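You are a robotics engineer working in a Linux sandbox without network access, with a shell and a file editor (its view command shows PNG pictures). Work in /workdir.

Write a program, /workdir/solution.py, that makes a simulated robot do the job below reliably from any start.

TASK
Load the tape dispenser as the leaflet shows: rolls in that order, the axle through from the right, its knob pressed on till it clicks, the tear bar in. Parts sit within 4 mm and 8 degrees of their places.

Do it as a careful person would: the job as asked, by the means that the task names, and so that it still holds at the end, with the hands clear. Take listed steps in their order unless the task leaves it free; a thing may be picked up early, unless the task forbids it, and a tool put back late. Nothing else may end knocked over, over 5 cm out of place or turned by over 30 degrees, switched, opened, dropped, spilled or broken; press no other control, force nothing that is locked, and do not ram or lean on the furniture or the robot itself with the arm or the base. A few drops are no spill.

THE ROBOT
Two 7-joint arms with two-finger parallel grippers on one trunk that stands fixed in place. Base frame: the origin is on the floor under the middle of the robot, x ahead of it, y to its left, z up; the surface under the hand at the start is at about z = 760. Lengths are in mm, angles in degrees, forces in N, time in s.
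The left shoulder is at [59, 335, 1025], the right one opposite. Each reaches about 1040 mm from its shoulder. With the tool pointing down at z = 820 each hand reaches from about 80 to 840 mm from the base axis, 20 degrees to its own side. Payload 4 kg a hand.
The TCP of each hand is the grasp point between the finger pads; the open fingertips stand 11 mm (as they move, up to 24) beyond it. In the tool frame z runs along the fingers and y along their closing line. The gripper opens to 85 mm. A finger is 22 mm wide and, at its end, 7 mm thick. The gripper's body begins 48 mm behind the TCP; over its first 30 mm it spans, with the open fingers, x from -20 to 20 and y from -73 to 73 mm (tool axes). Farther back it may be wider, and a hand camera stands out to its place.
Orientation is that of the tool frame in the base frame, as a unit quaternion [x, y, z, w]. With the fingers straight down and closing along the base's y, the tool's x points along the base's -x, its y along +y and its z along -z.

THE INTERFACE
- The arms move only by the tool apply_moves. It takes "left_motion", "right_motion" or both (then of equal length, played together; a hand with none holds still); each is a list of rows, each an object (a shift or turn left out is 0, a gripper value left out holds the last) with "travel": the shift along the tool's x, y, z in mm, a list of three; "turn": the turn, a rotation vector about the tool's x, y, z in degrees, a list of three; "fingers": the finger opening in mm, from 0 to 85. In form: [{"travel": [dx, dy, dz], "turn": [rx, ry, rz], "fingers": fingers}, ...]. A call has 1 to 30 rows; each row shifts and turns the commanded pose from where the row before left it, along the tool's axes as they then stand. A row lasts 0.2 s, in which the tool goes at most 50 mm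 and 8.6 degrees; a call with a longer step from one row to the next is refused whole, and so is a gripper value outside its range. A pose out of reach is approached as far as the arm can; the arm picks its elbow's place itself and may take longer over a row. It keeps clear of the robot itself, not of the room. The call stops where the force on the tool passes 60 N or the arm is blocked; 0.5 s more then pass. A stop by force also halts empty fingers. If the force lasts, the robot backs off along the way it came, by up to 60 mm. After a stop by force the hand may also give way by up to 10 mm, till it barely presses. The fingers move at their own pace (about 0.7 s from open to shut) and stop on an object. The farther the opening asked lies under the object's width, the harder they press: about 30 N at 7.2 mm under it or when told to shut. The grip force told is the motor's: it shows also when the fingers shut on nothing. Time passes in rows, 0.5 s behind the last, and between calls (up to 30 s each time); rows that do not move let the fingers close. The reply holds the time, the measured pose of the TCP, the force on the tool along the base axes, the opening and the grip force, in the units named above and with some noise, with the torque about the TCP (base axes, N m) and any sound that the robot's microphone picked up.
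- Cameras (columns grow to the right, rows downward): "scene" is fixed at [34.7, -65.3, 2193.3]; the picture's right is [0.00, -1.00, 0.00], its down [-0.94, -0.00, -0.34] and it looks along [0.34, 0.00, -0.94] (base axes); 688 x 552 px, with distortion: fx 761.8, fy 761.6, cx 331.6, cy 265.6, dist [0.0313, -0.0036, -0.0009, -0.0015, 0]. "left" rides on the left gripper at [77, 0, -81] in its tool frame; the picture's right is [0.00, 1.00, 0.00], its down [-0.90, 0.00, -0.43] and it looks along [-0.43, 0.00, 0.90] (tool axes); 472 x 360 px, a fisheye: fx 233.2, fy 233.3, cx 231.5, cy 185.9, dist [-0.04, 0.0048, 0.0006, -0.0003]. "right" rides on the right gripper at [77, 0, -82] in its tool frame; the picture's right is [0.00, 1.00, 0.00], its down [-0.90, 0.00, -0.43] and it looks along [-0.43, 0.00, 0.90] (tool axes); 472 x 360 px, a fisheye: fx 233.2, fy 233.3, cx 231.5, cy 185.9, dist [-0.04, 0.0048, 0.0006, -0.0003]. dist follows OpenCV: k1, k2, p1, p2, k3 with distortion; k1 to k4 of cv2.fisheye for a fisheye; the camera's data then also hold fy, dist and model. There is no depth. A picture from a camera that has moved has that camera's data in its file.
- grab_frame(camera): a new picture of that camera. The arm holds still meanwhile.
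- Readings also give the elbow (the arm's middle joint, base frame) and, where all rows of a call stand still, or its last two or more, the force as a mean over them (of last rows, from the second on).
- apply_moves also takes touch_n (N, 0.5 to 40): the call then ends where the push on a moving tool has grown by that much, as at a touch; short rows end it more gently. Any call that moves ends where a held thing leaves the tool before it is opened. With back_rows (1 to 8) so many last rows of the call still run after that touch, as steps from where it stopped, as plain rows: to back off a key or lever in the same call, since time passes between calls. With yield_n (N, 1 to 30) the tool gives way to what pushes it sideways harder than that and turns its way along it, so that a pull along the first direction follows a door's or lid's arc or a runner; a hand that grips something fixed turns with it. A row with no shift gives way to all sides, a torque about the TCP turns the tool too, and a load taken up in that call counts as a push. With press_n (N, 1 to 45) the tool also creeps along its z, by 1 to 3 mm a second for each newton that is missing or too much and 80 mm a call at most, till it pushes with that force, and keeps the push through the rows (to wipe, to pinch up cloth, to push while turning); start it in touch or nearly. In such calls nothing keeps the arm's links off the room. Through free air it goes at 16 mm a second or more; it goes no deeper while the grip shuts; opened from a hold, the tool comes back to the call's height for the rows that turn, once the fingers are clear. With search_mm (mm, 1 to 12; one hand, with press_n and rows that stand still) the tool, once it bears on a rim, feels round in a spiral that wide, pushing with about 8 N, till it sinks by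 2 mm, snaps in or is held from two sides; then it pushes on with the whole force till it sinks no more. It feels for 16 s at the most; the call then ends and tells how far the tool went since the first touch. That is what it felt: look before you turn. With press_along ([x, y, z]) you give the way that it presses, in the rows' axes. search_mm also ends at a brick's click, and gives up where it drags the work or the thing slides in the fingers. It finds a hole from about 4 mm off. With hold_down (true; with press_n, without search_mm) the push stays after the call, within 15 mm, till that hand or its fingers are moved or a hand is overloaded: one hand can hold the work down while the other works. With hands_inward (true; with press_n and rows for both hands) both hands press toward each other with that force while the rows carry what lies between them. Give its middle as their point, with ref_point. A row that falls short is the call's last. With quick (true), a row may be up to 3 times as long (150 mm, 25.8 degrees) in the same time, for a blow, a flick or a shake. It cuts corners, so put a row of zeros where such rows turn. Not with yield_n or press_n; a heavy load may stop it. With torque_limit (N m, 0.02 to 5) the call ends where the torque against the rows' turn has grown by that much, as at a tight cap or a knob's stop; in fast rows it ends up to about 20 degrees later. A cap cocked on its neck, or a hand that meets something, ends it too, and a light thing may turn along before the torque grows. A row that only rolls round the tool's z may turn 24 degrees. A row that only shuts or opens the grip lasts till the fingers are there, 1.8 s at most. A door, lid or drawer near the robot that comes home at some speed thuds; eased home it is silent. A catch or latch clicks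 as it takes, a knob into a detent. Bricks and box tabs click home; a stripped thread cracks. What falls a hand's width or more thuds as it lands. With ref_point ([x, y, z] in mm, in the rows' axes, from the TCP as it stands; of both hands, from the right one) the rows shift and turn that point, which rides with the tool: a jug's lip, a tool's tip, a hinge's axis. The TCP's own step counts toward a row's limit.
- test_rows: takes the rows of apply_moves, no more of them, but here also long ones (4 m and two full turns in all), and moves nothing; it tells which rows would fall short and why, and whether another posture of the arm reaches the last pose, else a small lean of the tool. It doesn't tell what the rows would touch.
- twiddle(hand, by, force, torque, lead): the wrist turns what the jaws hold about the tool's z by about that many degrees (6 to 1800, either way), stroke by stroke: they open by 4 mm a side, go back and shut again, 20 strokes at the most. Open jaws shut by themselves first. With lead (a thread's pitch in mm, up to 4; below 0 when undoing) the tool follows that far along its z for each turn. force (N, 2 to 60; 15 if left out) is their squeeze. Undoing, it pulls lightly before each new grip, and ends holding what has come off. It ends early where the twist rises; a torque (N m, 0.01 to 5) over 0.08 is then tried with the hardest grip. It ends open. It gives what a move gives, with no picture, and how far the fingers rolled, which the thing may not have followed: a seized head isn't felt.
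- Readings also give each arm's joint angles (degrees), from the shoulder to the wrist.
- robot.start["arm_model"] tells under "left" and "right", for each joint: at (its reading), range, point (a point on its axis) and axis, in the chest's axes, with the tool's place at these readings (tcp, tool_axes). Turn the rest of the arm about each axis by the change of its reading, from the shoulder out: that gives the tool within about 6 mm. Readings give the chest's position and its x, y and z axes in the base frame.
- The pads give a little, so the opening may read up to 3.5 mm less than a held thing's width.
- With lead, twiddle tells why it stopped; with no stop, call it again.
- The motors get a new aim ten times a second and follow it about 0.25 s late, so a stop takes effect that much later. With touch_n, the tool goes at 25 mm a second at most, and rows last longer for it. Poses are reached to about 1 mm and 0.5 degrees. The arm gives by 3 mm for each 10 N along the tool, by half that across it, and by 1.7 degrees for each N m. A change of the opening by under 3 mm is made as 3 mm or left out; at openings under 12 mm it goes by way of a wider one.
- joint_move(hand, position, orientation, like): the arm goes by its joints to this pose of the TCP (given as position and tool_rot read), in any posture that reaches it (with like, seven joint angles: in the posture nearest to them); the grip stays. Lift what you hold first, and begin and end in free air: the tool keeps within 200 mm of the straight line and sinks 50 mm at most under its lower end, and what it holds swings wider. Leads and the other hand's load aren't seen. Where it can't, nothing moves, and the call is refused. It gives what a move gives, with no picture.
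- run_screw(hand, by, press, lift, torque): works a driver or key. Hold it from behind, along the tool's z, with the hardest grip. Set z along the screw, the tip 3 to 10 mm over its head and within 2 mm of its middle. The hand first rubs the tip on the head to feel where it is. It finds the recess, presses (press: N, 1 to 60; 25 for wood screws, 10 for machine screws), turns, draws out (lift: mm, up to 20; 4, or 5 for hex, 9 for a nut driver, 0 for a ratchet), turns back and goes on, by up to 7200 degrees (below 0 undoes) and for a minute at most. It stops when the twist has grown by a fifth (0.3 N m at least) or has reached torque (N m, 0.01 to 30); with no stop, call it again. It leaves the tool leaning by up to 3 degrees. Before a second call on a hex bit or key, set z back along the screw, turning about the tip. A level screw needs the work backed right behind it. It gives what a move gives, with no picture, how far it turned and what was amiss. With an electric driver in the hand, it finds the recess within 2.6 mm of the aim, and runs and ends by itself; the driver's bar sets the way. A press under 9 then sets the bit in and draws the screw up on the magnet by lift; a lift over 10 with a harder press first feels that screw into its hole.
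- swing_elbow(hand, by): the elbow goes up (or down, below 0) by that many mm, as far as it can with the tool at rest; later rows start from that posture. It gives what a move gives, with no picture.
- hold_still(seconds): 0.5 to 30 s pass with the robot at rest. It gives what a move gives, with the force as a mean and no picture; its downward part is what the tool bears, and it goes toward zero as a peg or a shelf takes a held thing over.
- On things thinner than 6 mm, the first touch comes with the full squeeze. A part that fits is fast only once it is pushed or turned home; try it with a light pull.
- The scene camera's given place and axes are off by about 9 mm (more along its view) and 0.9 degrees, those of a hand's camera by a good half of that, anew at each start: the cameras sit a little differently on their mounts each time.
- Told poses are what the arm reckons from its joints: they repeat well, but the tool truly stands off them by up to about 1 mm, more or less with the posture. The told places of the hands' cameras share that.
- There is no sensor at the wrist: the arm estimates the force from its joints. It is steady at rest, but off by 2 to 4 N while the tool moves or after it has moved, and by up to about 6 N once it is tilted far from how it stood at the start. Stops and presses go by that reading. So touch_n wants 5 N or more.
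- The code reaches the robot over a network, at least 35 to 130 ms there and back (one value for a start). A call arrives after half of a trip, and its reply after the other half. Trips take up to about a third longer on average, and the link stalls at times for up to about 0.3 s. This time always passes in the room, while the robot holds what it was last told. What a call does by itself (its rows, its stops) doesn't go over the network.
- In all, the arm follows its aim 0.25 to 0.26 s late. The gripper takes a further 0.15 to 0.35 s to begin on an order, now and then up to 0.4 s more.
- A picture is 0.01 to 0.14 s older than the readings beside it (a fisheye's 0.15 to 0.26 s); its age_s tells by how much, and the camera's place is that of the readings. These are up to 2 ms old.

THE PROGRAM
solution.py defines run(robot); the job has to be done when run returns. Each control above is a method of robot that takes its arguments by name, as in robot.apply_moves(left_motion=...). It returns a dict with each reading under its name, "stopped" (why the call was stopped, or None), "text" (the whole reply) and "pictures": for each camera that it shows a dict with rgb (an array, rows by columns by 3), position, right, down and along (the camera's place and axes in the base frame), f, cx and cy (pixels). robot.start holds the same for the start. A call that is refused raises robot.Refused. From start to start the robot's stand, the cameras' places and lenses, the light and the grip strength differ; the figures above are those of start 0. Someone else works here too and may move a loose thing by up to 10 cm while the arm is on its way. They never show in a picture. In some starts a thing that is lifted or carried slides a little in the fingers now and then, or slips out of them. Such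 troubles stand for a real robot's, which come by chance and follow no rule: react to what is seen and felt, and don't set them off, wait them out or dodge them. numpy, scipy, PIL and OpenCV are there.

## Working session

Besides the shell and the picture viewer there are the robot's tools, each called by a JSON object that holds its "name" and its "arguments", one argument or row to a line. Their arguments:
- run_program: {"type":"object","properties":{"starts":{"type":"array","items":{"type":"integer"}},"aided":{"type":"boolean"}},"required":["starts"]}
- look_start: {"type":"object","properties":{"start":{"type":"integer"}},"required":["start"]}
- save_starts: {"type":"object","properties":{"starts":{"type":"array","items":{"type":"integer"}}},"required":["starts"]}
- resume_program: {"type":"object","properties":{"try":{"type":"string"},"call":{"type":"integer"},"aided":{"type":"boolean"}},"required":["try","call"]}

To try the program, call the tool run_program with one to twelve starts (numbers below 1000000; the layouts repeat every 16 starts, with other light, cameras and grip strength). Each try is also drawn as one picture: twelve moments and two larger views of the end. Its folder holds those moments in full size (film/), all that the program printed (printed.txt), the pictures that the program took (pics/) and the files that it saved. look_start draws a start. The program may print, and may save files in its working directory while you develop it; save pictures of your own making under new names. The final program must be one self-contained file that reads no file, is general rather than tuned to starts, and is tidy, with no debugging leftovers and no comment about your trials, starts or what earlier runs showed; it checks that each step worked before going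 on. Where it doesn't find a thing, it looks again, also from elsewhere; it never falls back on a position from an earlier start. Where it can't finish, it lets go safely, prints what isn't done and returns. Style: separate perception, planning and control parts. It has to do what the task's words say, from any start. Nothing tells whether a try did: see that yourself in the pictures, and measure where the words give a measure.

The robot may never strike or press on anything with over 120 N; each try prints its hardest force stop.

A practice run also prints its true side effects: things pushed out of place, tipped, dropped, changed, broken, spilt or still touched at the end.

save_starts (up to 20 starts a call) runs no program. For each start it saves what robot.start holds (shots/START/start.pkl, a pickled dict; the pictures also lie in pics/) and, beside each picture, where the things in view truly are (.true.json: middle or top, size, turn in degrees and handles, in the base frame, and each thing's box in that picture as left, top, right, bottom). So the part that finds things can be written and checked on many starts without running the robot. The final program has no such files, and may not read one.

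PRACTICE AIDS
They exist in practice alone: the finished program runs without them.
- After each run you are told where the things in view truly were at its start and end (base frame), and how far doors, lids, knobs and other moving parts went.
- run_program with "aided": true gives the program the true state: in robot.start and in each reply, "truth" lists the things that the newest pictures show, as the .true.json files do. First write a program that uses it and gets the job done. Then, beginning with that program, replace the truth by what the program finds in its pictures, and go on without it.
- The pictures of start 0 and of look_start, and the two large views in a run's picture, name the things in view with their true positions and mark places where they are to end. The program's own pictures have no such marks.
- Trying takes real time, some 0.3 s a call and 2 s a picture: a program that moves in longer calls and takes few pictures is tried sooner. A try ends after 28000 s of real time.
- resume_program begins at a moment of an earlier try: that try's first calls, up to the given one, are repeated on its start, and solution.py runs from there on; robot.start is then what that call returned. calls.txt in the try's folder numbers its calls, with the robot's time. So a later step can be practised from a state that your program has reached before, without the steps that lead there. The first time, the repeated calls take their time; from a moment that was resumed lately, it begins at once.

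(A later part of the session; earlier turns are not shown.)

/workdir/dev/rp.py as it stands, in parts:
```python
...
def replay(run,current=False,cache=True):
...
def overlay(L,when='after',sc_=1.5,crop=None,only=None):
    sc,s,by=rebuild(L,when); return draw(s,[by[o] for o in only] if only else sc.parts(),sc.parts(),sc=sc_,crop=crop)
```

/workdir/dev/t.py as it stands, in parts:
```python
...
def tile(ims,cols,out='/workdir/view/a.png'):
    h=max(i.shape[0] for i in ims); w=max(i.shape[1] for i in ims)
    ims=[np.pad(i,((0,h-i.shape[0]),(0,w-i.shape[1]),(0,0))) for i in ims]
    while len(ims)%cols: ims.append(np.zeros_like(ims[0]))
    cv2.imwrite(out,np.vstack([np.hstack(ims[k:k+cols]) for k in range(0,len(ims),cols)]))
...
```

```bash
cd /workdir && cat src/e_planning.py src/f_control.py
```

```text
# ----------------------------------------------------------------------------------------------
# Planning: seats, grips and tool poses
# ----------------------------------------------------------------------------------------------

SIDES = {'left': 1, 'right': -1}
DOWN = turn(180 * Y)
WRIST_TO_TCP, EASY_REACH = 309.5, 700.0
CLEAR_HEIGHT = SURFACE + 130
SIGHT = carry(turn(-15 * Y), Z)

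ROLL_SEATS = [shift(HOLE_X, y, HOLE_Z + 0.5) for y in SLOT_YS]
AXLE_SEAT = shift(HOLE_X, -STAND_END - HEAD_LENGTH / 2, HOLE_Z)
KNOB_SEAT = shift(HOLE_X, STAND_END + 1 + KNOB_LENGTH / 2, HOLE_Z)
BAR_SEAT = shift(GROOVE_X, 0, GROOVE_FLOOR + BAR_HEIGHT / 2)

# The fingers close along a part's x. The TCP stays depth short of the part's origin, and offset
# along its y. The tool may spin about the part's y, by another angle at each end of the way, and
# lean about its x. Widths: of the part, and the openings to come with, to hold and to let go.
Grip = namedtuple('Grip', 'hands yaw depth offset spin lean width opening squeeze release')
ROLL_GRIP = Grip(('left', 'right'), 90, 16, 0, 24, 15, ROLL_DIAMETER, 60, 38, 54)
AXLE_GRIP = Grip(('right',), 270, 14, -2, 30, 0, HEAD_DIAMETER, 48, 0, 44)
KNOB_GRIP = Grip(('left',), 270, 18, 2, 40, 0, KNOB_DIAMETER, 44, 0, 44)
BAR_GRIP = Grip(('right', 'left'), 270, 24, 0, 0, 20, BAR_THICKNESS, 24, 0, 16)
STOP_GRIP = KNOB_GRIP._replace(depth=14, opening=36)


def shoulder(hand):
    return np.array([59.0, 335.0 * SIDES[hand], 1025.0])


def bearing(hand, tool):
    x, y, _ = tool[:3, 3] - shoulder(hand)
    return np.degrees(np.arctan2(y, x))


def overreach(hand, tool):
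    """How far the wrist would be beyond easy reach, with the tool there or a little higher."""
    wrist = carry(tool, -WRIST_TO_TCP * Z) - shoulder(hand)
    return max(norm(wrist), norm(wrist + 70 * Z), EASY_REACH) - EASY_REACH


def coordinates(hand, tool):
    """A tool pose as position, tilt from straight down, and a yaw within the wrist's range."""
    axis = np.cross(tool[:3, 2], Z)
    tilt = unit(axis) * np.degrees(np.arctan2(norm(axis), -tool[2, 2]))
    yaw = heading(turn(-tilt) @ tool @ DOWN)
    return np.r_[tool[:3, 3], tilt, bearing(hand, tool) + (yaw - bearing(hand, tool)) % 360]


def tool_pose(values):
    return shift(*values[:3]) @ turn(values[3:6]) @ turn(values[6] * Z) @ DOWN


def straight_way(hand, start, end, step):
    """Tool poses from start to end, each at most a row apart; a long turn begins with quick rolls."""
    start, end = coordinates(hand, start), coordinates(hand, end)
    rows = max(norm(end[:3] - start[:3]) / step, norm(end[3:6] - start[3:6]) / 6, 1)
    way = []
    while abs(end[6] - start[6]) > 5 * rows + 22:
        start[6] += 22 * np.sign(end[6] - start[6])
        way.append(tool_pose(start))
    rows = int(np.ceil(max(rows, (norm(end[3:6] - start[3:6]) + abs(end[6] - start[6])) / 8.2)))
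    return way + [tool_pose(start + (end - start) * k / rows) for k in range(1, rows + 1)]


def raised(pose, height):
    return shift(z=max(height - pose[2, 3], 0)) @ pose


def mid_posture(hand, tool):
    """Joint angles, far from their limits, that bring the tool about there."""
    towards, side = bearing(hand, tool), SIDES[hand]
    return [-side * towards, 40, 0, 70, 0, 70, side * (180 + towards - coordinates(hand, tool)[6])]


def parking_pose(hand, yaw):
    return tool_pose(np.r_[400, 330 * SIDES[hand], SURFACE + 240, 0, 0, 0, yaw])


def view_pose(hand, mount, target, distance, yaw, tilt=0):
    """A tool pose that shows the target from so far, tipped ahead by tilt and outward as reach needs."""
    outward = unit(np.cross(target - shoulder(hand), Z))
    poses = [shift(*target) @ turn(more * outward) @ turn(-tilt * Y) @ turn(yaw * Z) @ DOWN
             @ shift(*(-distance * SIGHT - mount.place)) for more in range(0, 55, 3)]
    return min(poses, key=lambda pose: overreach(hand, pose))


def hold_pose(grip, lean):
    """The pose of a part in the tool frame when it is gripped."""
    return inverse(shift(y=grip.offset) @ turn(lean * X) @ turn(grip.yaw * Z) @ DOWN @ shift(z=-grip.depth))


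def spin_for(hand, grip, pose, hold):
    """The least spin that lets a hand hold a part at a pose; and its cost, which grows fast beyond reach."""
    outward = -1 if pose[:3, 0] @ (pose[:3, 3] - shoulder(hand)) > 0 else 1
    cost, spin = min((spin + 2 * overreach(hand, pose @ turn(outward * spin * Y) @ inverse(hold)), spin)
                     for spin in range(0, grip.spin + 1, 2))
    return turn(outward * spin * Y), cost


def tool_for(hand, grip, pose, hold):
    """The tool pose that has a part at a pose."""
    return pose @ spin_for(hand, grip, pose, hold)[0] @ inverse(hold)


def choose_hand(grip, poses, favourite):
    """The hand, and the part's pose in it, with which all the poses are reached most easily."""
    options = []
    for hand, lean in itertools.product(grip.hands, range(0, grip.lean + 1, 5)):
        hold = hold_pose(grip, -SIDES[hand] * lean)
        cost = max(spin_for(hand, grip, pose, hold)[1] for pose in poses) + 0.9 * lean + 8 * (hand != favourite)
        options.append((cost, hand, hold))
    return min(options, key=lambda option: option[0])[1:]


# ----------------------------------------------------------------------------------------------
# Control: the arms
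# ----------------------------------------------------------------------------------------------

class Setback(Exception):
    """A step has not worked."""


class Rig:
    """Both arms and the robot's latest readings."""

    def __init__(self, robot):
        self.robot, self.readings = robot, robot.start
        self.arms = {hand: Arm(self, hand) for hand in SIDES}

    def call(self, control, **arguments):
        try:
            reply = getattr(self.robot, control)(**arguments)
        except self.robot.Refused as refusal:
            raise Setback(f'{control} was refused: {refusal}') from None
        if 'left_position' in reply:
            self.readings = reply
        return reply

    def resume(self):
        """Plan on from where the tools are."""
        for arm in self.arms.values():
            arm.aim, arm.rows = arm.pose, []

    def move(self, **options):
        """Play the rows that the arms have queued; gives the reason if they were stopped."""
        busy = [arm for arm in self.arms.values() if arm.rows]
        count = max((len(arm.rows) for arm in busy), default=0)
        motions = {f'{arm.hand}_motion': arm.rows + [STILL] * (count - len(arm.rows)) for arm in busy}
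        for arm in busy:
            arm.rows = []
        for first in range(0, count, 30):
            chunk = {name: rows[first:first + 30] for name, rows in motions.items()}
            stopped = self.call('apply_moves', **chunk, **options)['stopped']
            if stopped:
                self.resume()
                return stopped
        return None

    def go(self):
        """Play the queued rows, which should meet nothing."""
        stopped = self.move()
        if stopped:
            raise Setback(stopped)

    def squeeze(self, force, rows):
        """Press the hands toward each other; true if something snapped home."""
        left, right = self.arms['left'], self.arms['right']
        middle = carry(inverse(right.pose), left.pose[:3, 3]) / 2
        reply = self.call('apply_moves', left_motion=[STILL] * rows, right_motion=[STILL] * rows,
                          press_n=force, hands_inward=True, ref_point=middle.tolist())
        self.resume()
        return 'snap' in str(reply.get('heard'))


STILL = {'travel': [0, 0, 0]}


class Arm:
    """One arm with its gripper and camera. aim is the tool pose that its queued rows lead to."""

    def __init__(self, rig, hand):
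        self.rig, self.hand = rig, hand
        self.aim, self.rows = self.pose, []
        self.mount = camera_mount(rig.readings['pictures'][hand], self.pose)

    def reading(self, name):
        return self.rig.readings[f'{self.hand}_{name}']

    @property
    def pose(self):
        return pose_of(self.reading('position'), Rotation.from_quat(self.reading('tool_rot')).as_matrix())

    def shot(self, reply):
        return Shot(reply['pictures'][self.hand], self.mount, self.pose, self.reading('width'))

    def look(self):
        return self.shot(self.rig.call('grab_frame', camera=self.hand))

    def holds(self, grip):
        return abs(self.reading('width') - grip.width) < 2.5

    def is_at(self, goal):
        miss = step_between(self.pose, goal)
        return norm(miss[:3]) < 4 and norm(miss[3:]) < 2

    def to(self, goal, step=48.0):
        """Queue a straight move."""
        for pose in straight_way(self.hand, self.aim, goal, step):
            row = step_between(self.aim, pose)
            row = np.r_[row[:3].round(1), row[3:].round(2)]
            self.rows.append({'travel': row[:3].tolist(), 'turn': row[3:].tolist()})
            self.aim = self.aim @ twist(row)
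        return self

    def fingers(self, opening):
        """Queue a row that only moves the fingers."""
        self.rows.append({'fingers': opening})
        return self

    def go(self):
        self.rig.go()

    def land(self, goal):
        """Go straight to a goal in free air and rest there.

        The arm ignores the smallest changes of its aim, so the last row is made a sizeable one.
        """
        detour = shift(z=3) @ goal @ turn(1.5 * Z)
        self.to(detour).to(goal).rows.append(STILL)
        self.go()
        if self.is_at(goal):
            self.aim = self.pose
        return self.is_at(goal)

    def travel(self, goal, opening=None):
        """Go to a goal over the top of everything; if the arm falls short, in another posture."""
        way = step_between(self.aim, goal)
        if norm(way[:2]) > 15 or norm(way[3:]) > 10:
            self.rise()
            if goal[2, 3] < CLEAR_HEIGHT - 1:
                self.to(raised(goal, CLEAR_HEIGHT))
        if opening is not None and abs(self.reading('width') - opening) > 2:
            if not self.rows:
                self.to(shift(z=3) @ goal)
            self.rows[0]['fingers'] = opening
        if not self.land(goal):
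            self.to(raised(self.aim, CLEAR_HEIGHT + 90)).go()
            self.swing_to(raised(goal, CLEAR_HEIGHT + 70))
            if not self.land(goal):
                raise Setback(f'the {self.hand} arm does not reach')

    def rise(self):
        """Queue a move straight up to the clear height."""
        if self.aim[2, 3] < CLEAR_HEIGHT - 1:
            self.to(raised(self.aim, CLEAR_HEIGHT), 35)
        return self

    def swing_to(self, goal):
        """Go to a high goal by the joints, into a posture that leaves room both ways."""
        self.rig.call('joint_move', hand=self.hand, position=goal[:3, 3].tolist(),
                      orientation=Rotation.from_matrix(goal[:3, :3]).as_quat().tolist(),
                      like=mid_posture(self.hand, goal))
        self.aim = self.pose

    def feel(self, goal, force):
        """Go straight to a goal, but stop at a touch; gives how far short of it the tool is."""
        self.to(goal, 5)
        self.rig.move(touch_n=force)
        return norm(self.pose[:3, 3] - goal[:3, 3])

    def park(self):
        goal = parking_pose(self.hand, np.clip(coordinates(self.hand, self.aim)[6], 90, 270))
        if norm(goal[:3, 3] - self.aim[:3, 3]) > 5:
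            self.rise().to(goal).go()
```

```bash
cd /workdir && cat src/g_job.py; cat dev/tail.py dev/rp.py
```

```text
# ----------------------------------------------------------------------------------------------
# The job
# ----------------------------------------------------------------------------------------------

ATTEMPTS = 5
STANDOFF = 55.0
STATIONS = (250, -230, 0, 130, -120, 340, -340)
NUDGES = (0.0, 0.0, -1.0, 1.0, -2.0)


class Job:
    """The steps of the job. Each one checks its result, and can be tried again from where it failed."""

    def __init__(self, robot):
        self.rig, self.scene = Rig(robot), Scene()
        self.left, self.right = self.rig.arms['left'], self.rig.arms['right']
        self.stand = self.scene.stand
        self.order, self.taken_from = None, {}
        self.busy, self.attempt = self.left, 0

    def steps(self):
        return [('finding the parts and reading the leaflet', self.survey),
                *((f'roll {slot + 1}', functools.partial(self.load_roll, slot)) for slot in range(SLOT_COUNT)),
                ('the axle', self.insert_axle),
                ('the knob', self.press_knob),
                ('the tear bar', self.insert_bar),
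                ('the final check', self.inspect)]

    def persist(self, name, step):
        for self.attempt in range(ATTEMPTS):
            try:
                step()
                return True
            except Setback as setback:
                print(f'{name}: {setback}')
                self.notice_losses()
        return False

    def run(self):
        steps = self.steps()
        while steps and self.persist(*steps[0]):
            steps.pop(0)
        self.persist('letting go', self.withdraw)
        print('Not done: ' + ', '.join(name for name, _ in steps) if steps else 'The dispenser is loaded.')

    # Looking

    def use(self, arm):
        """Make room for an arm, unless the other one has its hands full."""
        other = self.left if arm is self.right else self.right
        if not self.held_by(other):
            other.park()
        self.busy = arm
        return arm

    def view(self, arm, target, distance, yaw, tilt=0):
        arm.travel(view_pose(arm.hand, arm.mount, target, distance, yaw, tilt))
        return arm.look()

    def nearest_arm(self, target):
        """The nearer one of the arms whose hands are empty."""
        arms = [arm for arm in self.rig.arms.values() if not self.held_by(arm)]
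        return self.use(min(arms, key=lambda arm: norm(target - shoulder(arm.hand))))

    def view_board(self, station, distance=250):
        target = carry(self.scene.board.pose, station * Y)
        return self.view(self.nearest_arm(target), target, distance, 180, 20)

    def survey(self):
        if self.stand.pose is None:
            self.find_stand()
        self.calibrate()
        scene = self.scene
        for station in STATIONS:
            missing = [part for part in (scene.knob, scene.axle, scene.bar) if part.pose is None]
            if self.order and not missing:
                return
            shot = self.view_board(station)
            for part in missing:
                scene.seek(part, [shot], range(-12, 13, 4))
            known = len(scene.rolls)
            scene.find_rolls(shot)
            if not self.order and len(scene.rolls) >= SLOT_COUNT and (self.attempt or len(scene.rolls) > known):
                target = carry(scene.board.pose, (BOARD_SIZE[0] / 2 + 45, station, 45))
                self.order = scene.read_leaflet(self.view(self.busy, target, 200, 180, 45))
        raise Setback('a part or the order of the rolls was not found')

    def find_stand(self):
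        """Bring the arms into good postures, and find the board and the stand from high up."""
        shots = []
        for arm in self.rig.arms.values():
            first = arm.shot(self.rig.robot.start) if not self.attempt else None
            ahead, aside = 470 + 60 * NUDGES[self.attempt], 250 - 20 * self.attempt
            arm.swing_to(shift(ahead, aside * SIDES[arm.hand], SURFACE + 270) @ turn(-25 * Y) @ turn(180 * Z) @ DOWN)
            arm.fingers(85).go()
            shots.append(arm.look())
            if first:
                calibrate_on_pads(arm.mount, [first, shots[-1]])
        if not (self.scene.find_board(shots) and self.scene.seek(self.stand, shots, range(-40, 41, 10))):
            raise Setback('the stand was not found')

    def calibrate(self):
        """Look at the stand from both ends with each hand, to learn just how the cameras sit."""
        heights = []
        for arm in (self.right, self.left):
            self.use(arm)
            middle = carry(self.stand.pose, self.stand.middle)
            shots = [self.view(arm, middle, 190 + 10 * self.attempt, yaw) for yaw in (270, 90)]
            if not self.scene.calibrate(arm.mount, shots):
                self.stand.put(None)
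                raise Setback('the stand is not where it seemed to be')
            heights.append(self.stand.place[2])
        self.scene.level(np.mean(heights))

    def hunt(self, part):
        """Look for a part that is not where it was: there first, then all along the board."""
        last = carry(inverse(self.scene.board.pose) @ part.pose, part.middle)[1]
        step = int(np.clip(800 / part.footprint[1], 4, 20))
        for station in (last, *sorted(STATIONS, key=lambda station: abs(station - last))):
            if self.scene.seek(part, [self.view_board(station)], range(-90, 90, step)):
                return
        raise Setback(f'the {part.name} was not found')

    def check_stand(self, shot):
        """Refine the stand's pose; true if it has hardly changed."""
        before = self.stand.pose
        if not self.scene.track(self.stand, [shot], (5, 5, 0, 0, 0, 2.5)):
            self.busy.rise().go()
            self.hunt(self.stand)
            raise Setback('the stand has been moved')
        return norm(step_between(before, self.stand.pose)) < 3

    # Handling

    def held_by(self, arm):
        return next((part for part in self.scene.parts() if part.carrier is arm), None)

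    def notice_losses(self):
        """Forget the grip on whatever has left the fingers."""
        for arm in self.rig.arms.values():
            part = self.held_by(arm)
            if part and not arm.holds(self.taken_from[part][0]):
                place = (*part.place[:2], self.scene.board.place[2] + part.height)
                part.put(upright(place, heading(part.pose)))

    def grasp(self, arm, part, grip, hold):
        """Look at a part from close by, and close the fingers on it."""
        for _ in range(3):
            before = part.pose
            arm.travel(tool_for(arm.hand, grip, before, hold) @ shift(z=-STANDOFF), grip.opening)
            shot = arm.look()
            if part.carrier is self.stand:
                self.check_stand(shot)
            if not self.scene.track(part, [shot], (8, 8, 0, 0, 0, 2 + 200 / part.footprint[1])):
                self.hunt(part)
                raise Setback(f'the {part.name} has been moved')
            if norm(step_between(before, part.pose)) < 6:
                break
        tool = tool_for(arm.hand, grip, part.pose, hold)
        arm.to(tool @ shift(z=15 - STANDOFF)).go()
        if arm.feel(tool, 8) < 2.5:
            arm.fingers(grip.squeeze).go()
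            if arm.holds(grip):
                return
        arm.fingers(grip.opening).to(arm.aim @ shift(z=-STANDOFF), 25).go()
        raise Setback(f'the fingers missed the {part.name}')

    def fetch(self, part, grip, *seats):
        """Have a part in the hand that best reaches it and its seats on the stand; gives that arm."""
        if part.carrier in self.rig.arms.values():
            return self.use(part.carrier)
        hand, hold = choose_hand(grip, [part.pose] + [self.stand.pose @ seat for seat in seats], self.busy.hand)
        arm = self.use(self.rig.arms[hand])
        self.grasp(arm, part, grip, hold)
        self.taken_from[part] = grip, part.pose
        part.put(hold, arm)
        arm.rise()
        return arm

    def tool_at(self, part, seat):
        """The tool pose that has a held part at a place on the stand."""
        return tool_for(part.carrier.hand, self.taken_from[part][0], self.stand.pose @ seat, part.local)

    def hover(self, part, seat, spread):
        """Hold a part near the stand, and see how it lies in the fingers and just where the stand is."""
        arm = part.carrier
        for _ in range(3):
            arm.travel(self.tool_at(part, seat))
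            shot = arm.look()
            if not arm.holds(self.taken_from[part][0]):
                raise Setback(f'the {part.name} has slipped out')
            if not self.scene.track(part, [shot], spread):
                raise Setback(f'the {part.name} is not seen in the fingers')
            if self.check_stand(shot):
                return

    def release(self, part, seat):
        """Let a part go at its seat, and draw the fingers back."""
        arm, grip = part.carrier, self.taken_from[part][0]
        part.put(seat, self.stand)
        arm.fingers(grip.release).to(arm.aim @ shift(z=-STANDOFF), 28).rows.append(STILL)
        arm.go()

    def is_seated(self, part, seat, shot, spread):
        """Whether the shot shows a part at its seat."""
        part.put(seat, self.stand)
        seen = self.scene.track(part, [shot], spread)
        return seen and np.all(np.abs(step_between(seat, part.local)) <= (3.8, 3, 3, 6, 6, 6))

    def withdraw(self):
        """Put back whatever is still held, and take the hands away."""
        for arm in self.rig.arms.values():
            part = self.held_by(arm)
            if part:
                grip, pose = self.taken_from[part]
                tool = tool_for(arm.hand, grip, pose, part.local)
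                self.use(arm).travel(shift(z=30) @ tool)
                arm.feel(tool, 6)
                part.put(pose)
                arm.fingers(grip.release).to(arm.aim @ shift(z=-STANDOFF), 28).go()
        for arm in self.rig.arms.values():
            arm.park()

    # The steps

    def load_roll(self, slot):
        roll, seat = self.order[slot], ROLL_SEATS[slot]
        arm = self.fetch(roll, ROLL_GRIP, seat)
        self.hover(roll, shift(z=STANDOFF) @ seat, (0, 6, 6, 10, 0, 0))
        tool = self.tool_at(roll, shift(y=0.5 * NUDGES[self.attempt]) @ seat)
        arm.to(shift(z=18) @ tool, 20).go()
        if arm.feel(tool, 8) > 2.5:
            raise Setback('the roll does not go into its slot')
        self.release(roll, seat)
        roll.seen_against(STAND_ON_BOARD)
        shot = arm.look()
        self.check_stand(shot)
        if not self.is_seated(roll, seat, shot, (4, 3, 0, 0, 0, 3)):
            raise Setback('the roll is not seen in its slot')

    def insert_axle(self):
        axle, left = self.scene.axle, self.left
        start = shift(y=-SHAFT_LENGTH - PEG_LENGTH - 8) @ AXLE_SEAT
        right = self.fetch(axle, AXLE_GRIP, start, AXLE_SEAT)
        self.hover(axle, shift(0, -45, 50) @ AXLE_SEAT, (0, 6, 3, 6, 0, 1.5))
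        right.travel(self.tool_at(axle, start))
        self.sight_axle()

        stop = tool_for('left', STOP_GRIP, self.stand.pose @ KNOB_SEAT, hold_pose(STOP_GRIP, 0))
        left.travel(shift(y=8) @ stop, STOP_GRIP.opening)
        left.to(stop, 4).go()
        spin = spin_for('right', AXLE_GRIP, self.stand.pose @ AXLE_SEAT, axle.local)[0]
        way = [self.stand.pose @ shift(z=1.5 * NUDGES[self.attempt]) @ seat @ spin @ inverse(axle.local)
               for seat in (start, AXLE_SEAT @ shift(y=4))]
        right.land(way[0])
        short = right.feel(way[1], 10)
        if short > 5.5:
            right.to(way[0], 15).go()
        left.to(shift(y=10) @ left.aim, 5).rise().go()
        if short > 5.5:
            raise Setback('the axle does not go through')
        self.release(axle, AXLE_SEAT)
        shot = right.look()
        self.check_stand(shot)
        if not self.is_seated(axle, AXLE_SEAT, shot, (0, 6, 0, 0, 0, 0)):
            raise Setback('the axle is not seen home')

    def sight_axle(self):
        """The right camera can't see the axle's tip: the left one tells its height, against the stand."""
        axle = self.scene.axle
        shot = self.view(self.left, carry(self.stand.pose, (HOLE_X, -STAND_END, HOLE_Z)), 170, 180, 55)
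        shot.mount = Thing('camera', [], shot.mount.pose)
        fit({shot.mount: (3, 3, 3, 0, 0, 0)}, [(self.stand, shot)], self.scene.parts())
        if support(self.stand, shot, self.scene.parts()) < self.stand.enough:
            raise Setback('the stand is not seen beside the axle')
        if not self.scene.track(axle, [shot], (0, 0, 0, 3, 0, 0)):
            raise Setback("the axle's tip is not seen")

    def press_knob(self):
        knob, axle, right = self.scene.knob, self.scene.axle, self.right
        left = self.fetch(knob, KNOB_GRIP, KNOB_SEAT)
        self.hover(knob, shift(0, -40, 55) @ KNOB_SEAT, (0, 6, 5, 0, 0, 0))
        left.travel(self.tool_at(knob, shift(0, 25, 55) @ KNOB_SEAT))
        self.grasp(self.use(right), axle, AXLE_GRIP, hold_pose(AXLE_GRIP, 0))
        try:
            self.busy = left
            self.hover(knob, shift(0, -20, 55) @ KNOB_SEAT, (0, 6, 5, 0, 0, 0))
            seat = shift(z=1.2 * NUDGES[self.attempt]) @ KNOB_SEAT
            left.travel(self.tool_at(knob, shift(y=PEG_LENGTH + 8) @ seat))
            left.look()
            left.to(self.tool_at(knob, seat), 3).go()
            clicked = any(self.rig.squeeze(force, 5) for force in (12, 20, 26, 32, 38))
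            self.rig.squeeze(1, 10)
            if not clicked:
                left.to(self.tool_at(knob, shift(y=PEG_LENGTH + 10) @ seat), 5).go()
                raise Setback('the knob does not click')
            self.release(knob, KNOB_SEAT)
        finally:
            right.fingers(AXLE_GRIP.release).to(right.aim @ shift(z=-STANDOFF), 28).go()
        shot = left.look()
        self.check_stand(shot)
        self.is_seated(knob, KNOB_SEAT, shot, (0, 5, 0, 0, 0, 0))

    def insert_bar(self):
        bar = self.scene.bar
        above = shift(z=GROOVE_TOP - GROOVE_FLOOR + 6) @ BAR_SEAT
        arm = self.fetch(bar, BAR_GRIP, BAR_SEAT)
        for _ in range(3):
            self.hover(bar, above, (1.5, 6, 0, 0, 0, 1))
            miss = step_between(self.stand.pose @ above, bar.pose)
            if abs(miss[0]) + np.radians(abs(miss[5])) * BAR_LENGTH / 2 < 0.4:
                break
        if arm.feel(self.tool_at(bar, shift(0.5 * NUDGES[self.attempt], 0, -1) @ BAR_SEAT), 7) > 3.5:
            raise Setback('the tear bar does not go into its grooves')
        self.release(bar, BAR_SEAT)
        shot = arm.look()
        self.check_stand(shot)
        if not self.is_seated(bar, BAR_SEAT, shot, (2, 5, 0, 0, 0, 1)):
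            raise Setback('the tear bar is not seen in its grooves')

    def inspect(self):
        middle = carry(self.stand.pose, self.stand.middle)
        shot = self.view(self.busy, middle, 210, 180, 35)
        self.check_stand(shot)


def run(robot):
    Job(robot).run()


# ---- development recorder (not part of the final program) ----
class _Recorder:
    def __init__(self, robot):
        self._robot, self.start, self.Refused, self.calls = robot, robot.start, robot.Refused, []

    def __getattr__(self, name):
        def call(**arguments):
            try:
                reply = getattr(self._robot, name)(**arguments)
            except self.Refused as refusal:
                self.calls.append((name, arguments, str(refusal)))
                raise
            self.calls.append((name, arguments, dict(reply)))
            return reply
        return call


_run = run


def run(robot):
    import pickle, traceback
    recorder = _Recorder(robot)
    try:
        _run(recorder)
    except Exception:
        print(traceback.format_exc()[-700:])
    finally:
        pickle.dump((dict(robot.start), recorder.calls), open('rec.pkl', 'wb'))
"""exec me. replay(run, current=False) -> looks (list of dict) ; each look has shot, stack, events, state"""
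exec(open('/workdir/dev/t.py').read())
import copy,io,contextlib
class End(BaseException): pass
class Player:
    class Refused(Exception): pass
    def __init__(s,run):
        s.start,s.calls=pickle.load(open(f'/workdir/runs/{run}/rec.pkl','rb')); s.i=0; s.t=0
    def __getattr__(s,name):
        def call(**a):
            if s.i>=len(s.calls) or s.calls[s.i][0]!=name: raise End
            r=s.calls[s.i][2]; s.i+=1
            if isinstance(r,str): raise s.Refused(r)
            s.t=r.get('t',s.t)
            if s.hook: s.hook(name,s.calls[s.i-1][1],r)
            return r
        return call
def label(job,p):
    if p.name!='roll': return p.name
    return 'roll%d'%job.scene.rolls.index(p) if p in job.scene.rolls else 'cand'
def replay(run,current=False,cache=True):
    cf=f'/workdir/runs/{run}/looks.pkl'
    if cache and not current and os.path.exists(cf): return pickle.load(open(cf,'rb'))
    G=dict(__name__='x')
    src=''.join(open(f).read() for f in sorted(glob.glob('/workdir/src/[a-z]_*.py'))) if current else open(f'/workdir/runs/{run}/solution.py').read()
    exec(compile(src,run,'exec'),G)
    P=Player(run); P.hook=None; job=G['Job'](P); looks=[]
    def state():
        sc=job.scene
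        return dict(board=sc.board.pose,parts=[dict(name=p.name,label=label(job,p),pose=p.pose.copy(),local=p.local.copy(),carrier=getattr(p.carrier,'hand',getattr(p.carrier,'name',None)),colour=getattr(p,'colour',None)) for p in sc.parts()],mounts={h:a.mount.pose.copy() for h,a in job.rig.arms.items()})
    def close():
        if looks and 'after' not in looks[-1]: looks[-1]['after']=state()
    def hook(name,a,r):
        close()
        if name!='grab_frame' and looks:
            opts={k:v for k,v in a.items() if 'motion' not in k and k not in('ref_point','position','orientation','like')}
            if opts or r.get('stopped') or r.get('heard'):
                looks[-1]['events'].append(('call',P.i,r['t'],opts,(r.get('stopped') or '')[:60],r.get('heard'),{h:(np.array(r[h+'_position']),np.array(r[h+'_wrist_force']),r[h+'_width'],job.rig.arms[h].aim[:3,3].copy()) for h in SIDES if h+'_motion' in a}))
    P.hook=hook
    look0=G['Arm'].look
    def look(arm):
        s=look0(arm); st=[]; f=sys._getframe(1)
        while f and f.f_code.co_name!='persist': st.append(f.f_code.co_name); f=f.f_back
        looks.append(dict(i=len(looks),call=P.i,t=P.t,hand=arm.hand,stack='<'.join(st),picture=P.calls[P.i-1][2]['pictures'][arm.hand],tool=arm.pose,opening=arm.reading('width'),before=state(),events=[]))
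        return s
    G['Arm'].look=look
    bf=G['Scene'].best_fit
    def best_fit(sc,part,shots,poses,spread,*a,**k):
        q,pose=bf(sc,part,shots,poses,spread,*a,**k)
        looks[-1]['events'].append(('fit',label(job,part),q,pose,step_between(poses[0],pose) if pose is not None and len(poses)==1 else None,getattr(part,'colour',None))); return q,pose
    G['Scene'].best_fit=best_fit
    G['print']=lambda *a:looks[-1]['events'].append(('say',' '.join(map(str,a))))
    try: job.run()
    except End: looks[-1]['events'].append(('say','-- replay ended'))
    close()
    if not current: pickle.dump(looks,open(cf,'wb'))
    return looks
def trace(looks,lo=0,hi=999,cands=False):
    for L in looks[lo:hi]:
        out=[]
        for e in L['events']:
            if e[0]=='fit' and (cands or e[1]!='cand'): out.append(f"{e[1]} {e[2]:.2f} "+(str(np.round(e[4][np.abs(e[4])>1e-6],1).tolist()) if e[4] is not None and e[1]!='cand' else str(np.round(e[3][:3,3]).astype(int).tolist()) if e[3] is not None else ''))
            if e[0]=='say': out.append('"'+e[1][-60:]+'"')
            if e[0]=='call': out.append(f"#{e[1]} {list(e[3].values())[0] if e[3] else ''} {e[4]} {e[5] or ''}"+' '.join(f"{h[0]}:d{np.round(v[0]-v[3],1).tolist()} F{np.round(v[1]).astype(int).tolist()}" for h,v in e[6].items()))
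        print(L['i'],f"#{L['call']} {L['t']:.0f}s",L['hand'][0],L['stack'].replace('view<','').replace('load_roll','LR'),'|',' | '.join(out))
def rebuild(L,when='before',mount='after'):
    """scene and shot of a look, with the current source"""
    st=L[when]; sc=Scene(); sc.board.pose=st['board']; by={}
    m=Thing('camera',[],L[mount]['mounts'][L['hand']].copy()); s=Shot(L['picture'],m,L['tool'],L['opening']); s.rgb=L['picture']['rgb']; s.tag=f"{L['i']} {L['stack']}"
    for p in st['parts']:
        if p['name']=='roll':
            t=Roll(p['colour']); sc.rolls.append(t)
            if p['carrier']=='stand': t.seen_against(STAND_ON_BOARD)
        else: t={'stand':sc.stand,'axle':sc.axle,'knob':sc.knob,'tear bar':sc.bar}[p['name']]
        c=sc.stand if p['carrier']=='stand' else Thing('tool',[],p['pose']@inverse(p['local'])) if p['carrier'] else None
        t.put(p['local'].copy(),c); by[p['label']]=t
    return sc,s,by
def overlay(L,when='after',sc_=1.5,crop=None,only=None):
    sc,s,by=rebuild(L,when); return draw(s,[by[o] for o in only] if only else sc.parts(),sc.parts(),sc=sc_,crop=crop)
```

```bash
cd /workdir && cat dev/t.py dev/tr.py dev/ov.py dev/dry.py; ls runs dev
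```

```text
import sys,pickle,time,glob,os
for f in sorted(glob.glob('/workdir/src/[a-z]_*.py')): exec(compile(open(f).read(),f,'exec'))
np.set_printoptions(precision=2, suppress=True, linewidth=170)
def load(run):
    log=pickle.load(open(f'/workdir/runs/{run}/log.pkl','rb'))
    mounts={}; shots=[]
    for d in log:
        h=list(d['pictures'])[0]
        if h=='scene': shots.append(None); continue
        if h not in mounts: mounts[h]=mount_of(d,h)
        s=mk(d,h,mounts[h]); shots.append(s)
    return log,shots,mounts
def mk(d,h,mount):
    tool=pose_of(d[h+'_position'],Rotation.from_quat(d[h+'_tool_rot']).as_matrix())
    s=Shot(d['pictures'][h],mount,tool,d[h+'_width']); s.rgb=d['pictures'][h]['rgb']; s.tag=d.get('tag',''); s.hand=h; s.truth={t['name']:t for t in d.get('truth',[])}; s.opening=d[h+'_width']
    return s
def draw(shot,things,others=(),sc=2,crop=None,gam=0.75,label=''):
    im=(255*(cv2.resize(shot.rgb[:,:,::-1],None,fx=sc,fy=sc,interpolation=cv2.INTER_CUBIC)/255.)**gam).astype(np.uint8).copy()
    allp=[]
    for th in things:
        tr=Outline(th,shot,others)
        if not len(tr.points): continue
        a=tr.confirmed(); allp.append(tr.pixels)
        for p,v in zip(tr.pixels,a):
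            q=((p+0.5)*sc-0.5)*16
            cv2.circle(im,(int(q[0]),int(q[1])),16,(0,255,0) if v>0.5 else (0,255,255) if v>0.2 else (0,0,255),-1,cv2.LINE_AA,4)
    if crop is not None and allp:
        c=np.vstack(allp); c=(c.min(0)+c.max(0))/2*sc; w,h=crop
        x=int(np.clip(c[0]-w/2,0,im.shape[1]-w)); y=int(np.clip(c[1]-h/2,0,im.shape[0]-h)); im=im[y:y+h,x:x+w].copy()
    cv2.putText(im,label or shot.tag,(4,16),0,0.5,(255,255,0),1)
    return im
def tile(ims,cols,out='/workdir/view/a.png'):
    h=max(i.shape[0] for i in ims); w=max(i.shape[1] for i in ims)
    ims=[np.pad(i,((0,h-i.shape[0]),(0,w-i.shape[1]),(0,0))) for i in ims]
    while len(ims)%cols: ims.append(np.zeros_like(ims[0]))
    cv2.imwrite(out,np.vstack([np.hstack(ims[k:k+cols]) for k in range(0,len(ims),cols)]))
def tool_of(d,h): return pose_of(d[h+'_position'],Rotation.from_quat(d[h+'_tool_rot']).as_matrix())
def mount_of(d,h):
    m=camera_mount(d['pictures'][h],tool_of(d,h)); m.told=m.pose.copy(); return m
def calib(stand,S,m):
    pads=[(s.gripper,s) for s in S]; tries=[]
    for z in (0,-12,12,-24,24):
        m.pose=m.told@shift(z=z); fit({m:(10,10,8,0,0,1)},pads[:2]); tries.append((np.mean([support(*v) for v in pads]),m.pose))
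        if tries[-1][0]>0.55: break
    m.pose=max(tries,key=lambda t:t[0])[1]
    fit({stand:(10,10,8,0,0,5)},[(stand,s) for s in S])
    for k in range(2): fit({m:(3,3,3,1,1,1),stand:(5,5,5,0,0,3)},[(stand,s) for s in S]+pads,search=False)
def ready(run):
    """load a logged run and calibrate both cameras"""
    log,shots,mounts=load(run); c=[s for s in shots if s and 'tape stand' in s.truth][0].truth['tape stand']['centre']; stands={}
    for h in mounts:
        S=[s for s in shots[:6] if s and s.hand==h] if run.startswith('011') else [s for s in shots if s and s.hand==h and s.opening>80][:2]+[s for s in shots if s and s.hand==h and 'placed' in s.tag][:2]
        stands[h]=Thing('stand',stand_shape(),upright((c[0],c[1],771.5))); calib(stands[h],S,mounts[h])
    return log,shots,mounts,stands
def rect(s,pose,xs,ys,res):
    a,b=np.meshgrid(np.arange(*xs,res),np.arange(*ys,res),indexing='ij')
    uv=s.project(carry(pose,np.stack([a,b,0*a],-1))).astype(np.float32)
    return cv2.remap(s.rgb,uv[...,0],uv[...,1],cv2.INTER_CUBIC)[:,:,::-1]
exec(open('/workdir/dev/rp.py').read())
a=sys.argv
trace(replay(a[1]),*[int(x) for x in a[2:]])
exec(open('/workdir/dev/rp.py').read())
# ov.py scale cols run:idx,idx ...
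ims=[]
for spec in sys.argv[3:]:
    run,idx=spec.split(':'); Ls=replay(run)
    ims+=[overlay(Ls[int(i)],sc_=float(sys.argv[1])) for i in idx.split(',')]
tile(ims,int(sys.argv[2]))
exec(open('/workdir/dev/t.py').read())
import sys
class Fake:
    class Refused(Exception): pass
    def __init__(s,k):
        s.start=pickle.load(open(f'/workdir/shots/{k}/start.pkl','rb')); s.P={h:tool_of(s.start,h) for h in SIDES}; s.w={h:85 for h in SIDES}; s.t=0; s.worst={h:[0,999,-999] for h in SIDES}; s.n=0; s.near=1e9
    def reply(s,**k):
        d=dict(stopped=None,**k); s.n+=1
        for h in SIDES:
            d[h+'_position']=s.P[h][:3,3].tolist(); d[h+'_tool_rot']=Rotation.from_matrix(s.P[h][:3,:3]).as_quat().tolist(); d[h+'_width']=s.w[h]; d[h+'_wrist_force']=[0,0,0]
        return d
    def apply_moves(s,left_motion=None,right_motion=None,**k):
        for h,rows in (('left',left_motion),('right',right_motion)):
            for r in rows or []:
                tr,tu=np.array(r.get('travel',[0,0,0])),np.array(r.get('turn',[0,0,0]))
                assert norm(tr)<=50 and (norm(tu)<=8.6 or norm(tr)==0 and norm(tu[:2])==0 and norm(tu)<=24),r
                s.P[h]=s.P[h]@twist(np.r_[tr,tu])
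                if 'fingers' in r: s.w[h]={38:45,0:(4 if s.job.scene.knob.carrier is s.job.stand else 28)}.get(r['fingers'],r['fingers'])
                w=s.worst[h]; rel=coordinates(h,s.P[h])[6]-bearing(h,s.P[h]); w[:]=max(w[0],norm(carry(s.P[h],-309.5*Z)-shoulder(h))),min(w[1],rel),max(w[2],rel)
                s.near=min(s.near,min(norm(carry(s.P['left'],-a*Z)-carry(s.P['right'],-a*Z)) for a in (0,100,200,300)))
        s.t+=0.6+0.2*len(left_motion or right_motion)
        return s.reply(heard='snap' if k.get('press_n',0)>22 else None)
    def joint_move(s,hand,position,orientation,like): s.P[hand]=pose_of(position,Rotation.from_quat(orientation).as_matrix()); s.t+=3; return s.reply()
    def grab_frame(s,camera): s.t+=0.5; return dict(pictures=s.start['pictures'])
def fit(*a,**k): pass
def support(*a,**k): return 1
for k,b in ((0,(575,-130)),(1,(525,-80)),(2,(675,-230)),(4,(675,-80))):
    f=Fake(k); j=f.job=Job(f); sc=j.scene; B=upright((*b,771.5))
    def seek(part,shots,yaws):
        if part is not sc.stand and (part is sc.knob)!=(shots[0].mount is j.left.mount): return False
        part.pose=B@{sc.stand:shift(32,20,0),sc.knob:shift(-61,120,14),sc.bar:shift(-75,-20,12),sc.axle:shift(-62,-362,24.8)}[part]; return True
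    def rolls(shot):
        if sc.rolls: return
        for x,y in [(48,274),(-62,178),(-62,226),(-62,322),(48,226),(-62,274),(48,322)]:
            sc.rolls.append(Roll(np.array([.1,-.5,-.3]))); sc.rolls[-1].pose=B@shift(x,y,22.5)
    sc.seek=seek; sc.find_rolls=rolls; sc.find_board=lambda s:(sc.board.put(B),True)[1]; sc.read_leaflet=lambda s:sc.rolls; sc.looks_like=lambda *a:True
    j.run(); print(k,round(f.t),f.n,{h:np.round(w).tolist() for h,w in f.worst.items()},round(f.near))
dev:
ba.py
base.py
cam.py
ctl0.py
ctl1.py
dry.py
e1.py
e2.py
e3.py
e4.py
e5.py
e6.py
e7.py
m1.py
m2.py
meas.py
ov.py
rp.py
show.py
t.py
t1.py
t10.py
t11.py
t12.py
t13.py
t14.py
t15.py
t16.py
t17.py
t2.py
t3.py
t4.py
t5.py
t6.py
t7.py
t8.py
t9.py
tail.py
tr.py

runs:
002_start2
003_start0
004_start0
005_start0
006_start0
007_start0
008_start0
009_start0
010_start0
011_start1
011_start2
011_start3
011_start4
011_start5
011_start6
011_start7
011_start8
012_start1
012_start10
012_start14
012_start2
012_start4
012_start9
```

View /workdir/start0/pics/000_scene.png

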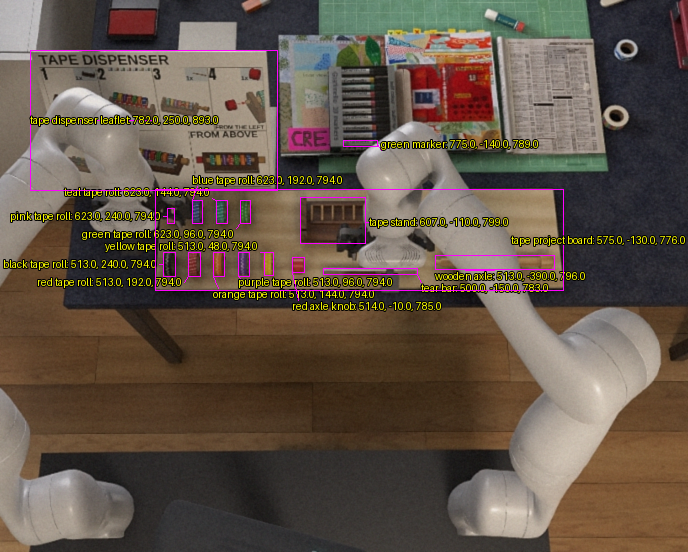

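```bash
cd /workdir && for r in 012_start1 012_start2 012_start4 012_start9 012_start10 012_start14; do echo == $r; python3 dev/tr.py $r 0 12 | cut -c1-260; done; cat dev/t16.py
```

```text
== 012_start1
0 #3 8s l find_stand<survey | #4 right  
1 #6 19s r find_stand<survey | board 0.72 [526, -77, 772] | stand 0.62 [556, -57, 772]
2 #9 26s r calibrate<survey | 
3 #11 30s r calibrate<survey | 
4 #14 37s l calibrate<survey | 
5 #16 42s l calibrate<survey | 
6 #18 46s l view_board<survey | knob 0.81 [464, 42, 786] | axle 0.32 [459, -66, 796] | tear bar 0.49 [451, -98, 784]
7 #20 50s l survey | panel 0.62 [673, 175, 809]
8 #23 58s r view_board<survey | axle 0.55 [463, -442, 796] | tear bar 0.70 [451, -100, 784]
9 #26 64s l grasp<fetch<LR | roll4 0.77 [-0.3, -0.2, -0.1] | #28 8  l:d[-0.2, -0.0, -0.2] F[0, 0, 0]
10 #31 71s l hover<LR | roll4 0.79 [0.7, 0.1, 1.6] | stand 0.80 [-0.2, 0.3, -0.1] | #33 8  l:d[0.2, 0.4, -0.3] F[0, 0, 2]
11 #35 76s l LR | stand 0.80 [-0.0, -0.2, -0.0] | roll4 0.71 [-1.4, -0.2, 0.2]
== 012_start2
0 #3 10s l find_stand<survey | #4 right  
1 #6 20s r find_stand<survey | board 0.70 [675, -228, 772] | stand 0.71 [707, -209, 772]
2 #9 28s r calibrate<survey | 
3 #11 32s r calibrate<survey | 
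4 #14 38s l calibrate<survey | 
5 #16 43s l calibrate<survey | 
6 #18 46s l view_board<survey | knob 0.77 [614, -109, 786] | axle 0.45 [616, -304, 796] | tear bar 0.43 [560, -187, 784]
7 #20 51s l survey | panel 0.60 [824, 23, 808]
8 #23 58s r view_board<survey | tear bar 0.38 [561, -226, 784]
9 #25 60s r view_board<survey | tear bar 0.36 [561, -2, 784]
10 #27 63s r view_board<survey | tear bar 0.44 [562, 98, 784]
11 #29 67s r survey | panel 0.74 [827, 197, 810]
== 012_start4
0 #3 9s l find_stand<survey | #4 right  
1 #6 19s r find_stand<survey | board 0.60 [674, -81, 772] | stand 0.68 [707, -59, 772]
2 #9 26s r calibrate<survey | 
3 #11 30s r calibrate<survey | 
4 #14 37s l calibrate<survey | 
5 #16 41s l calibrate<survey | 
6 #18 44s l view_board<survey | knob 0.76 [614, 41, 786] | axle 0.32 [586, -67, 797] | tear bar 0.55 [601, -98, 784]
7 #20 49s l survey | panel 0.62 [825, 173, 807]
8 #23 56s r view_board<survey | axle 0.48 [613, -443, 797]
9 #25 59s r view_board<survey | 
10 #28 65s l view_board<survey | 
11 #30 68s l survey | panel 0.75 [828, 349, 808]
== 012_start9
0 #3 10s l find_stand<survey | #4 right  
1 #6 21s r find_stand<survey | board 0.80 [577, -180, 772] | stand 0.70 [608, -161, 772]
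2 #9 27s r calibrate<survey | 
3 #11 31s r calibrate<survey | 
4 #14 38s l calibrate<survey | 
5 #16 42s l calibrate<survey | 
6 #18 46s l view_board<survey | knob 0.79 [514, -59, 786] | axle 0.36 [492, -210, 797] | tear bar 0.47 [501, -199, 784]
7 #20 50s l survey | panel 0.61 [724, 72, 808]
8 #23 56s r view_board<survey | axle 0.57 [513, -543, 797] | tear bar 0.72 [501, -200, 784]
9 #25 60s r view_board<survey | 
10 #27 62s r view_board<survey | 
11 #29 65s r survey | panel 0.72 [727, 247, 808]
== 012_start10
0 #3 8s l find_stand<survey | #4 right  
1 #6 18s r find_stand<survey | board 0.60 [674, -81, 772] | stand 0.67 [704, -61, 772]
2 #9 25s r calibrate<survey | 
3 #11 29s r calibrate<survey | 
4 #14 37s l calibrate<survey | 
5 #16 41s l calibrate<survey | 
6 #18 45s l view_board<survey | knob 0.79 [614, 39, 785] | axle 0.57 [618, -249, 796] | tear bar 0.33 [557, -90, 783]
7 #20 49s l survey | panel 0.60 [825, 173, 807]
8 #23 56s r view_board<survey | tear bar 0.35 [563, -89, 783]
9 #25 60s r view_board<survey | tear bar 0.45 [562, 140, 783]
10 #28 66s l view_board<survey | tear bar 0.39 [559, -159, 783]
11 #30 69s l survey | panel 0.72 [826, 344, 809]
== 012_start14
0 #3 10s l find_stand<survey | #4 right  
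1 #6 20s r find_stand<survey | board 0.71 [675, -181, 772] | stand 0.68 [706, -160, 772]
2 #9 27s r calibrate<survey | 
3 #11 31s r calibrate<survey | 
4 #14 38s l calibrate<survey | 
5 #16 43s l calibrate<survey | 
6 #18 46s l view_board<survey | knob 0.78 [614, -60, 786] | axle 0.31 [606, -214, 797] | tear bar 0.44 [601, -160, 784]
7 #20 50s l survey | panel 0.59 [824, 73, 809]
8 #23 57s r view_board<survey | axle 0.57 [612, -542, 797] | tear bar 0.70 [600, -200, 784]
9 #25 60s r view_board<survey | 
10 #27 63s r view_board<survey | 
11 #29 66s r survey | panel 0.74 [825, 246, 810]
exec(open('/workdir/dev/rp.py').read())
src=open('/workdir/src/d_finding.py').read(); i=src.index('def blobs'); j=src.index('def chroma')
exec(src[i:j].replace("for _, pose in sorted","for sc_, pose in sorted").replace("poses.append(pose)","poses.append(pose); SC.append(sc_)"))
TR={'axle':(-62,-362),'tear bar':(-75,-20),'knob':(-61,120)}
V=[]; res={n:([],[]) for n in TR}
for k in (1,2,4,9,10,14):
    Ls=replay(f'012_start{k}'); seen=set()
    for L in Ls[:16]:
        if 'view_board' not in L['stack']: continue
        sc,s,by=rebuild(L,'before')
        for p in (sc.axle,sc.bar,sc.knob): p.put(None)
        for part in (sc.axle,sc.bar,sc.knob):
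            SC=[]; lv=np.clip((s.log - sc.board_colour(s)) @ np.float32(part.shape[0].tint), -1, 3)
            P=blobs([s],[lv],[s.uncovered(sc.parts())],sc.board.pose@shift(z=part.height+part.middle[2]),np.divide(BOARD_SIZE,2)+10,part.footprint,range(-12,13,4),5)
            for score,pose in zip(SC,P):
                ln=part.footprint[1]; q,pose=sc.best_fit(part,[s],[pose@shift(*-part.middle)],(10, 8 + ln / 15, 0, 0, 0, 2 + 300 / ln))
                if pose is None: continue
                ends=carry(pose, part.middle + np.outer((-0.5, 0.5), (0, ln, 0))); c=unit(s.camera[:3,3]-ends)[:,2].min()*s.shows(s.project(ends)).all()
                ok=norm((inverse(sc.board.pose)@pose)[:2,3]-TR[part.name])<6
                if c>0.6: res[part.name][int(ok)].append((score,q,c)); V.append((part.name,ok,q,s,Thing('x',part.shape,pose)))
for n,(f,t) in res.items():
    print(n,'true',np.array(sorted(t,key=lambda r:r[1]))[:7].T,'false',np.array(sorted(f,key=lambda r:-r[1]))[:7].T,sep='\n')

ims=[]
for n,ok,sg in (('axle',False,-1),('axle',True,1),('tear bar',False,-1),('tear bar',True,1)):
    ims+=[draw(v[3],[v[4]],sc=2,crop=(560,260),label=f'{n} {ok} {v[2]:.2f}') for v in sorted([v for v in V if v[:2]==(n,ok)],key=lambda v:sg*v[2])[:3]]
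tile(ims,3)
```

```bash
cd /workdir && cat > dev/t18.py <<'E'
exec(open('/workdir/dev/rp.py').read())
ims=[]
for k,i in ((1,6),(1,7),(4,7),(2,7),(9,6),(14,7)):
    L=replay(f'012_start{k}')[i]
    ims.append(overlay(L,sc_=1.4))
tile(ims,3)
E
python3 dev/t18.py
```

```text
(no output)
```

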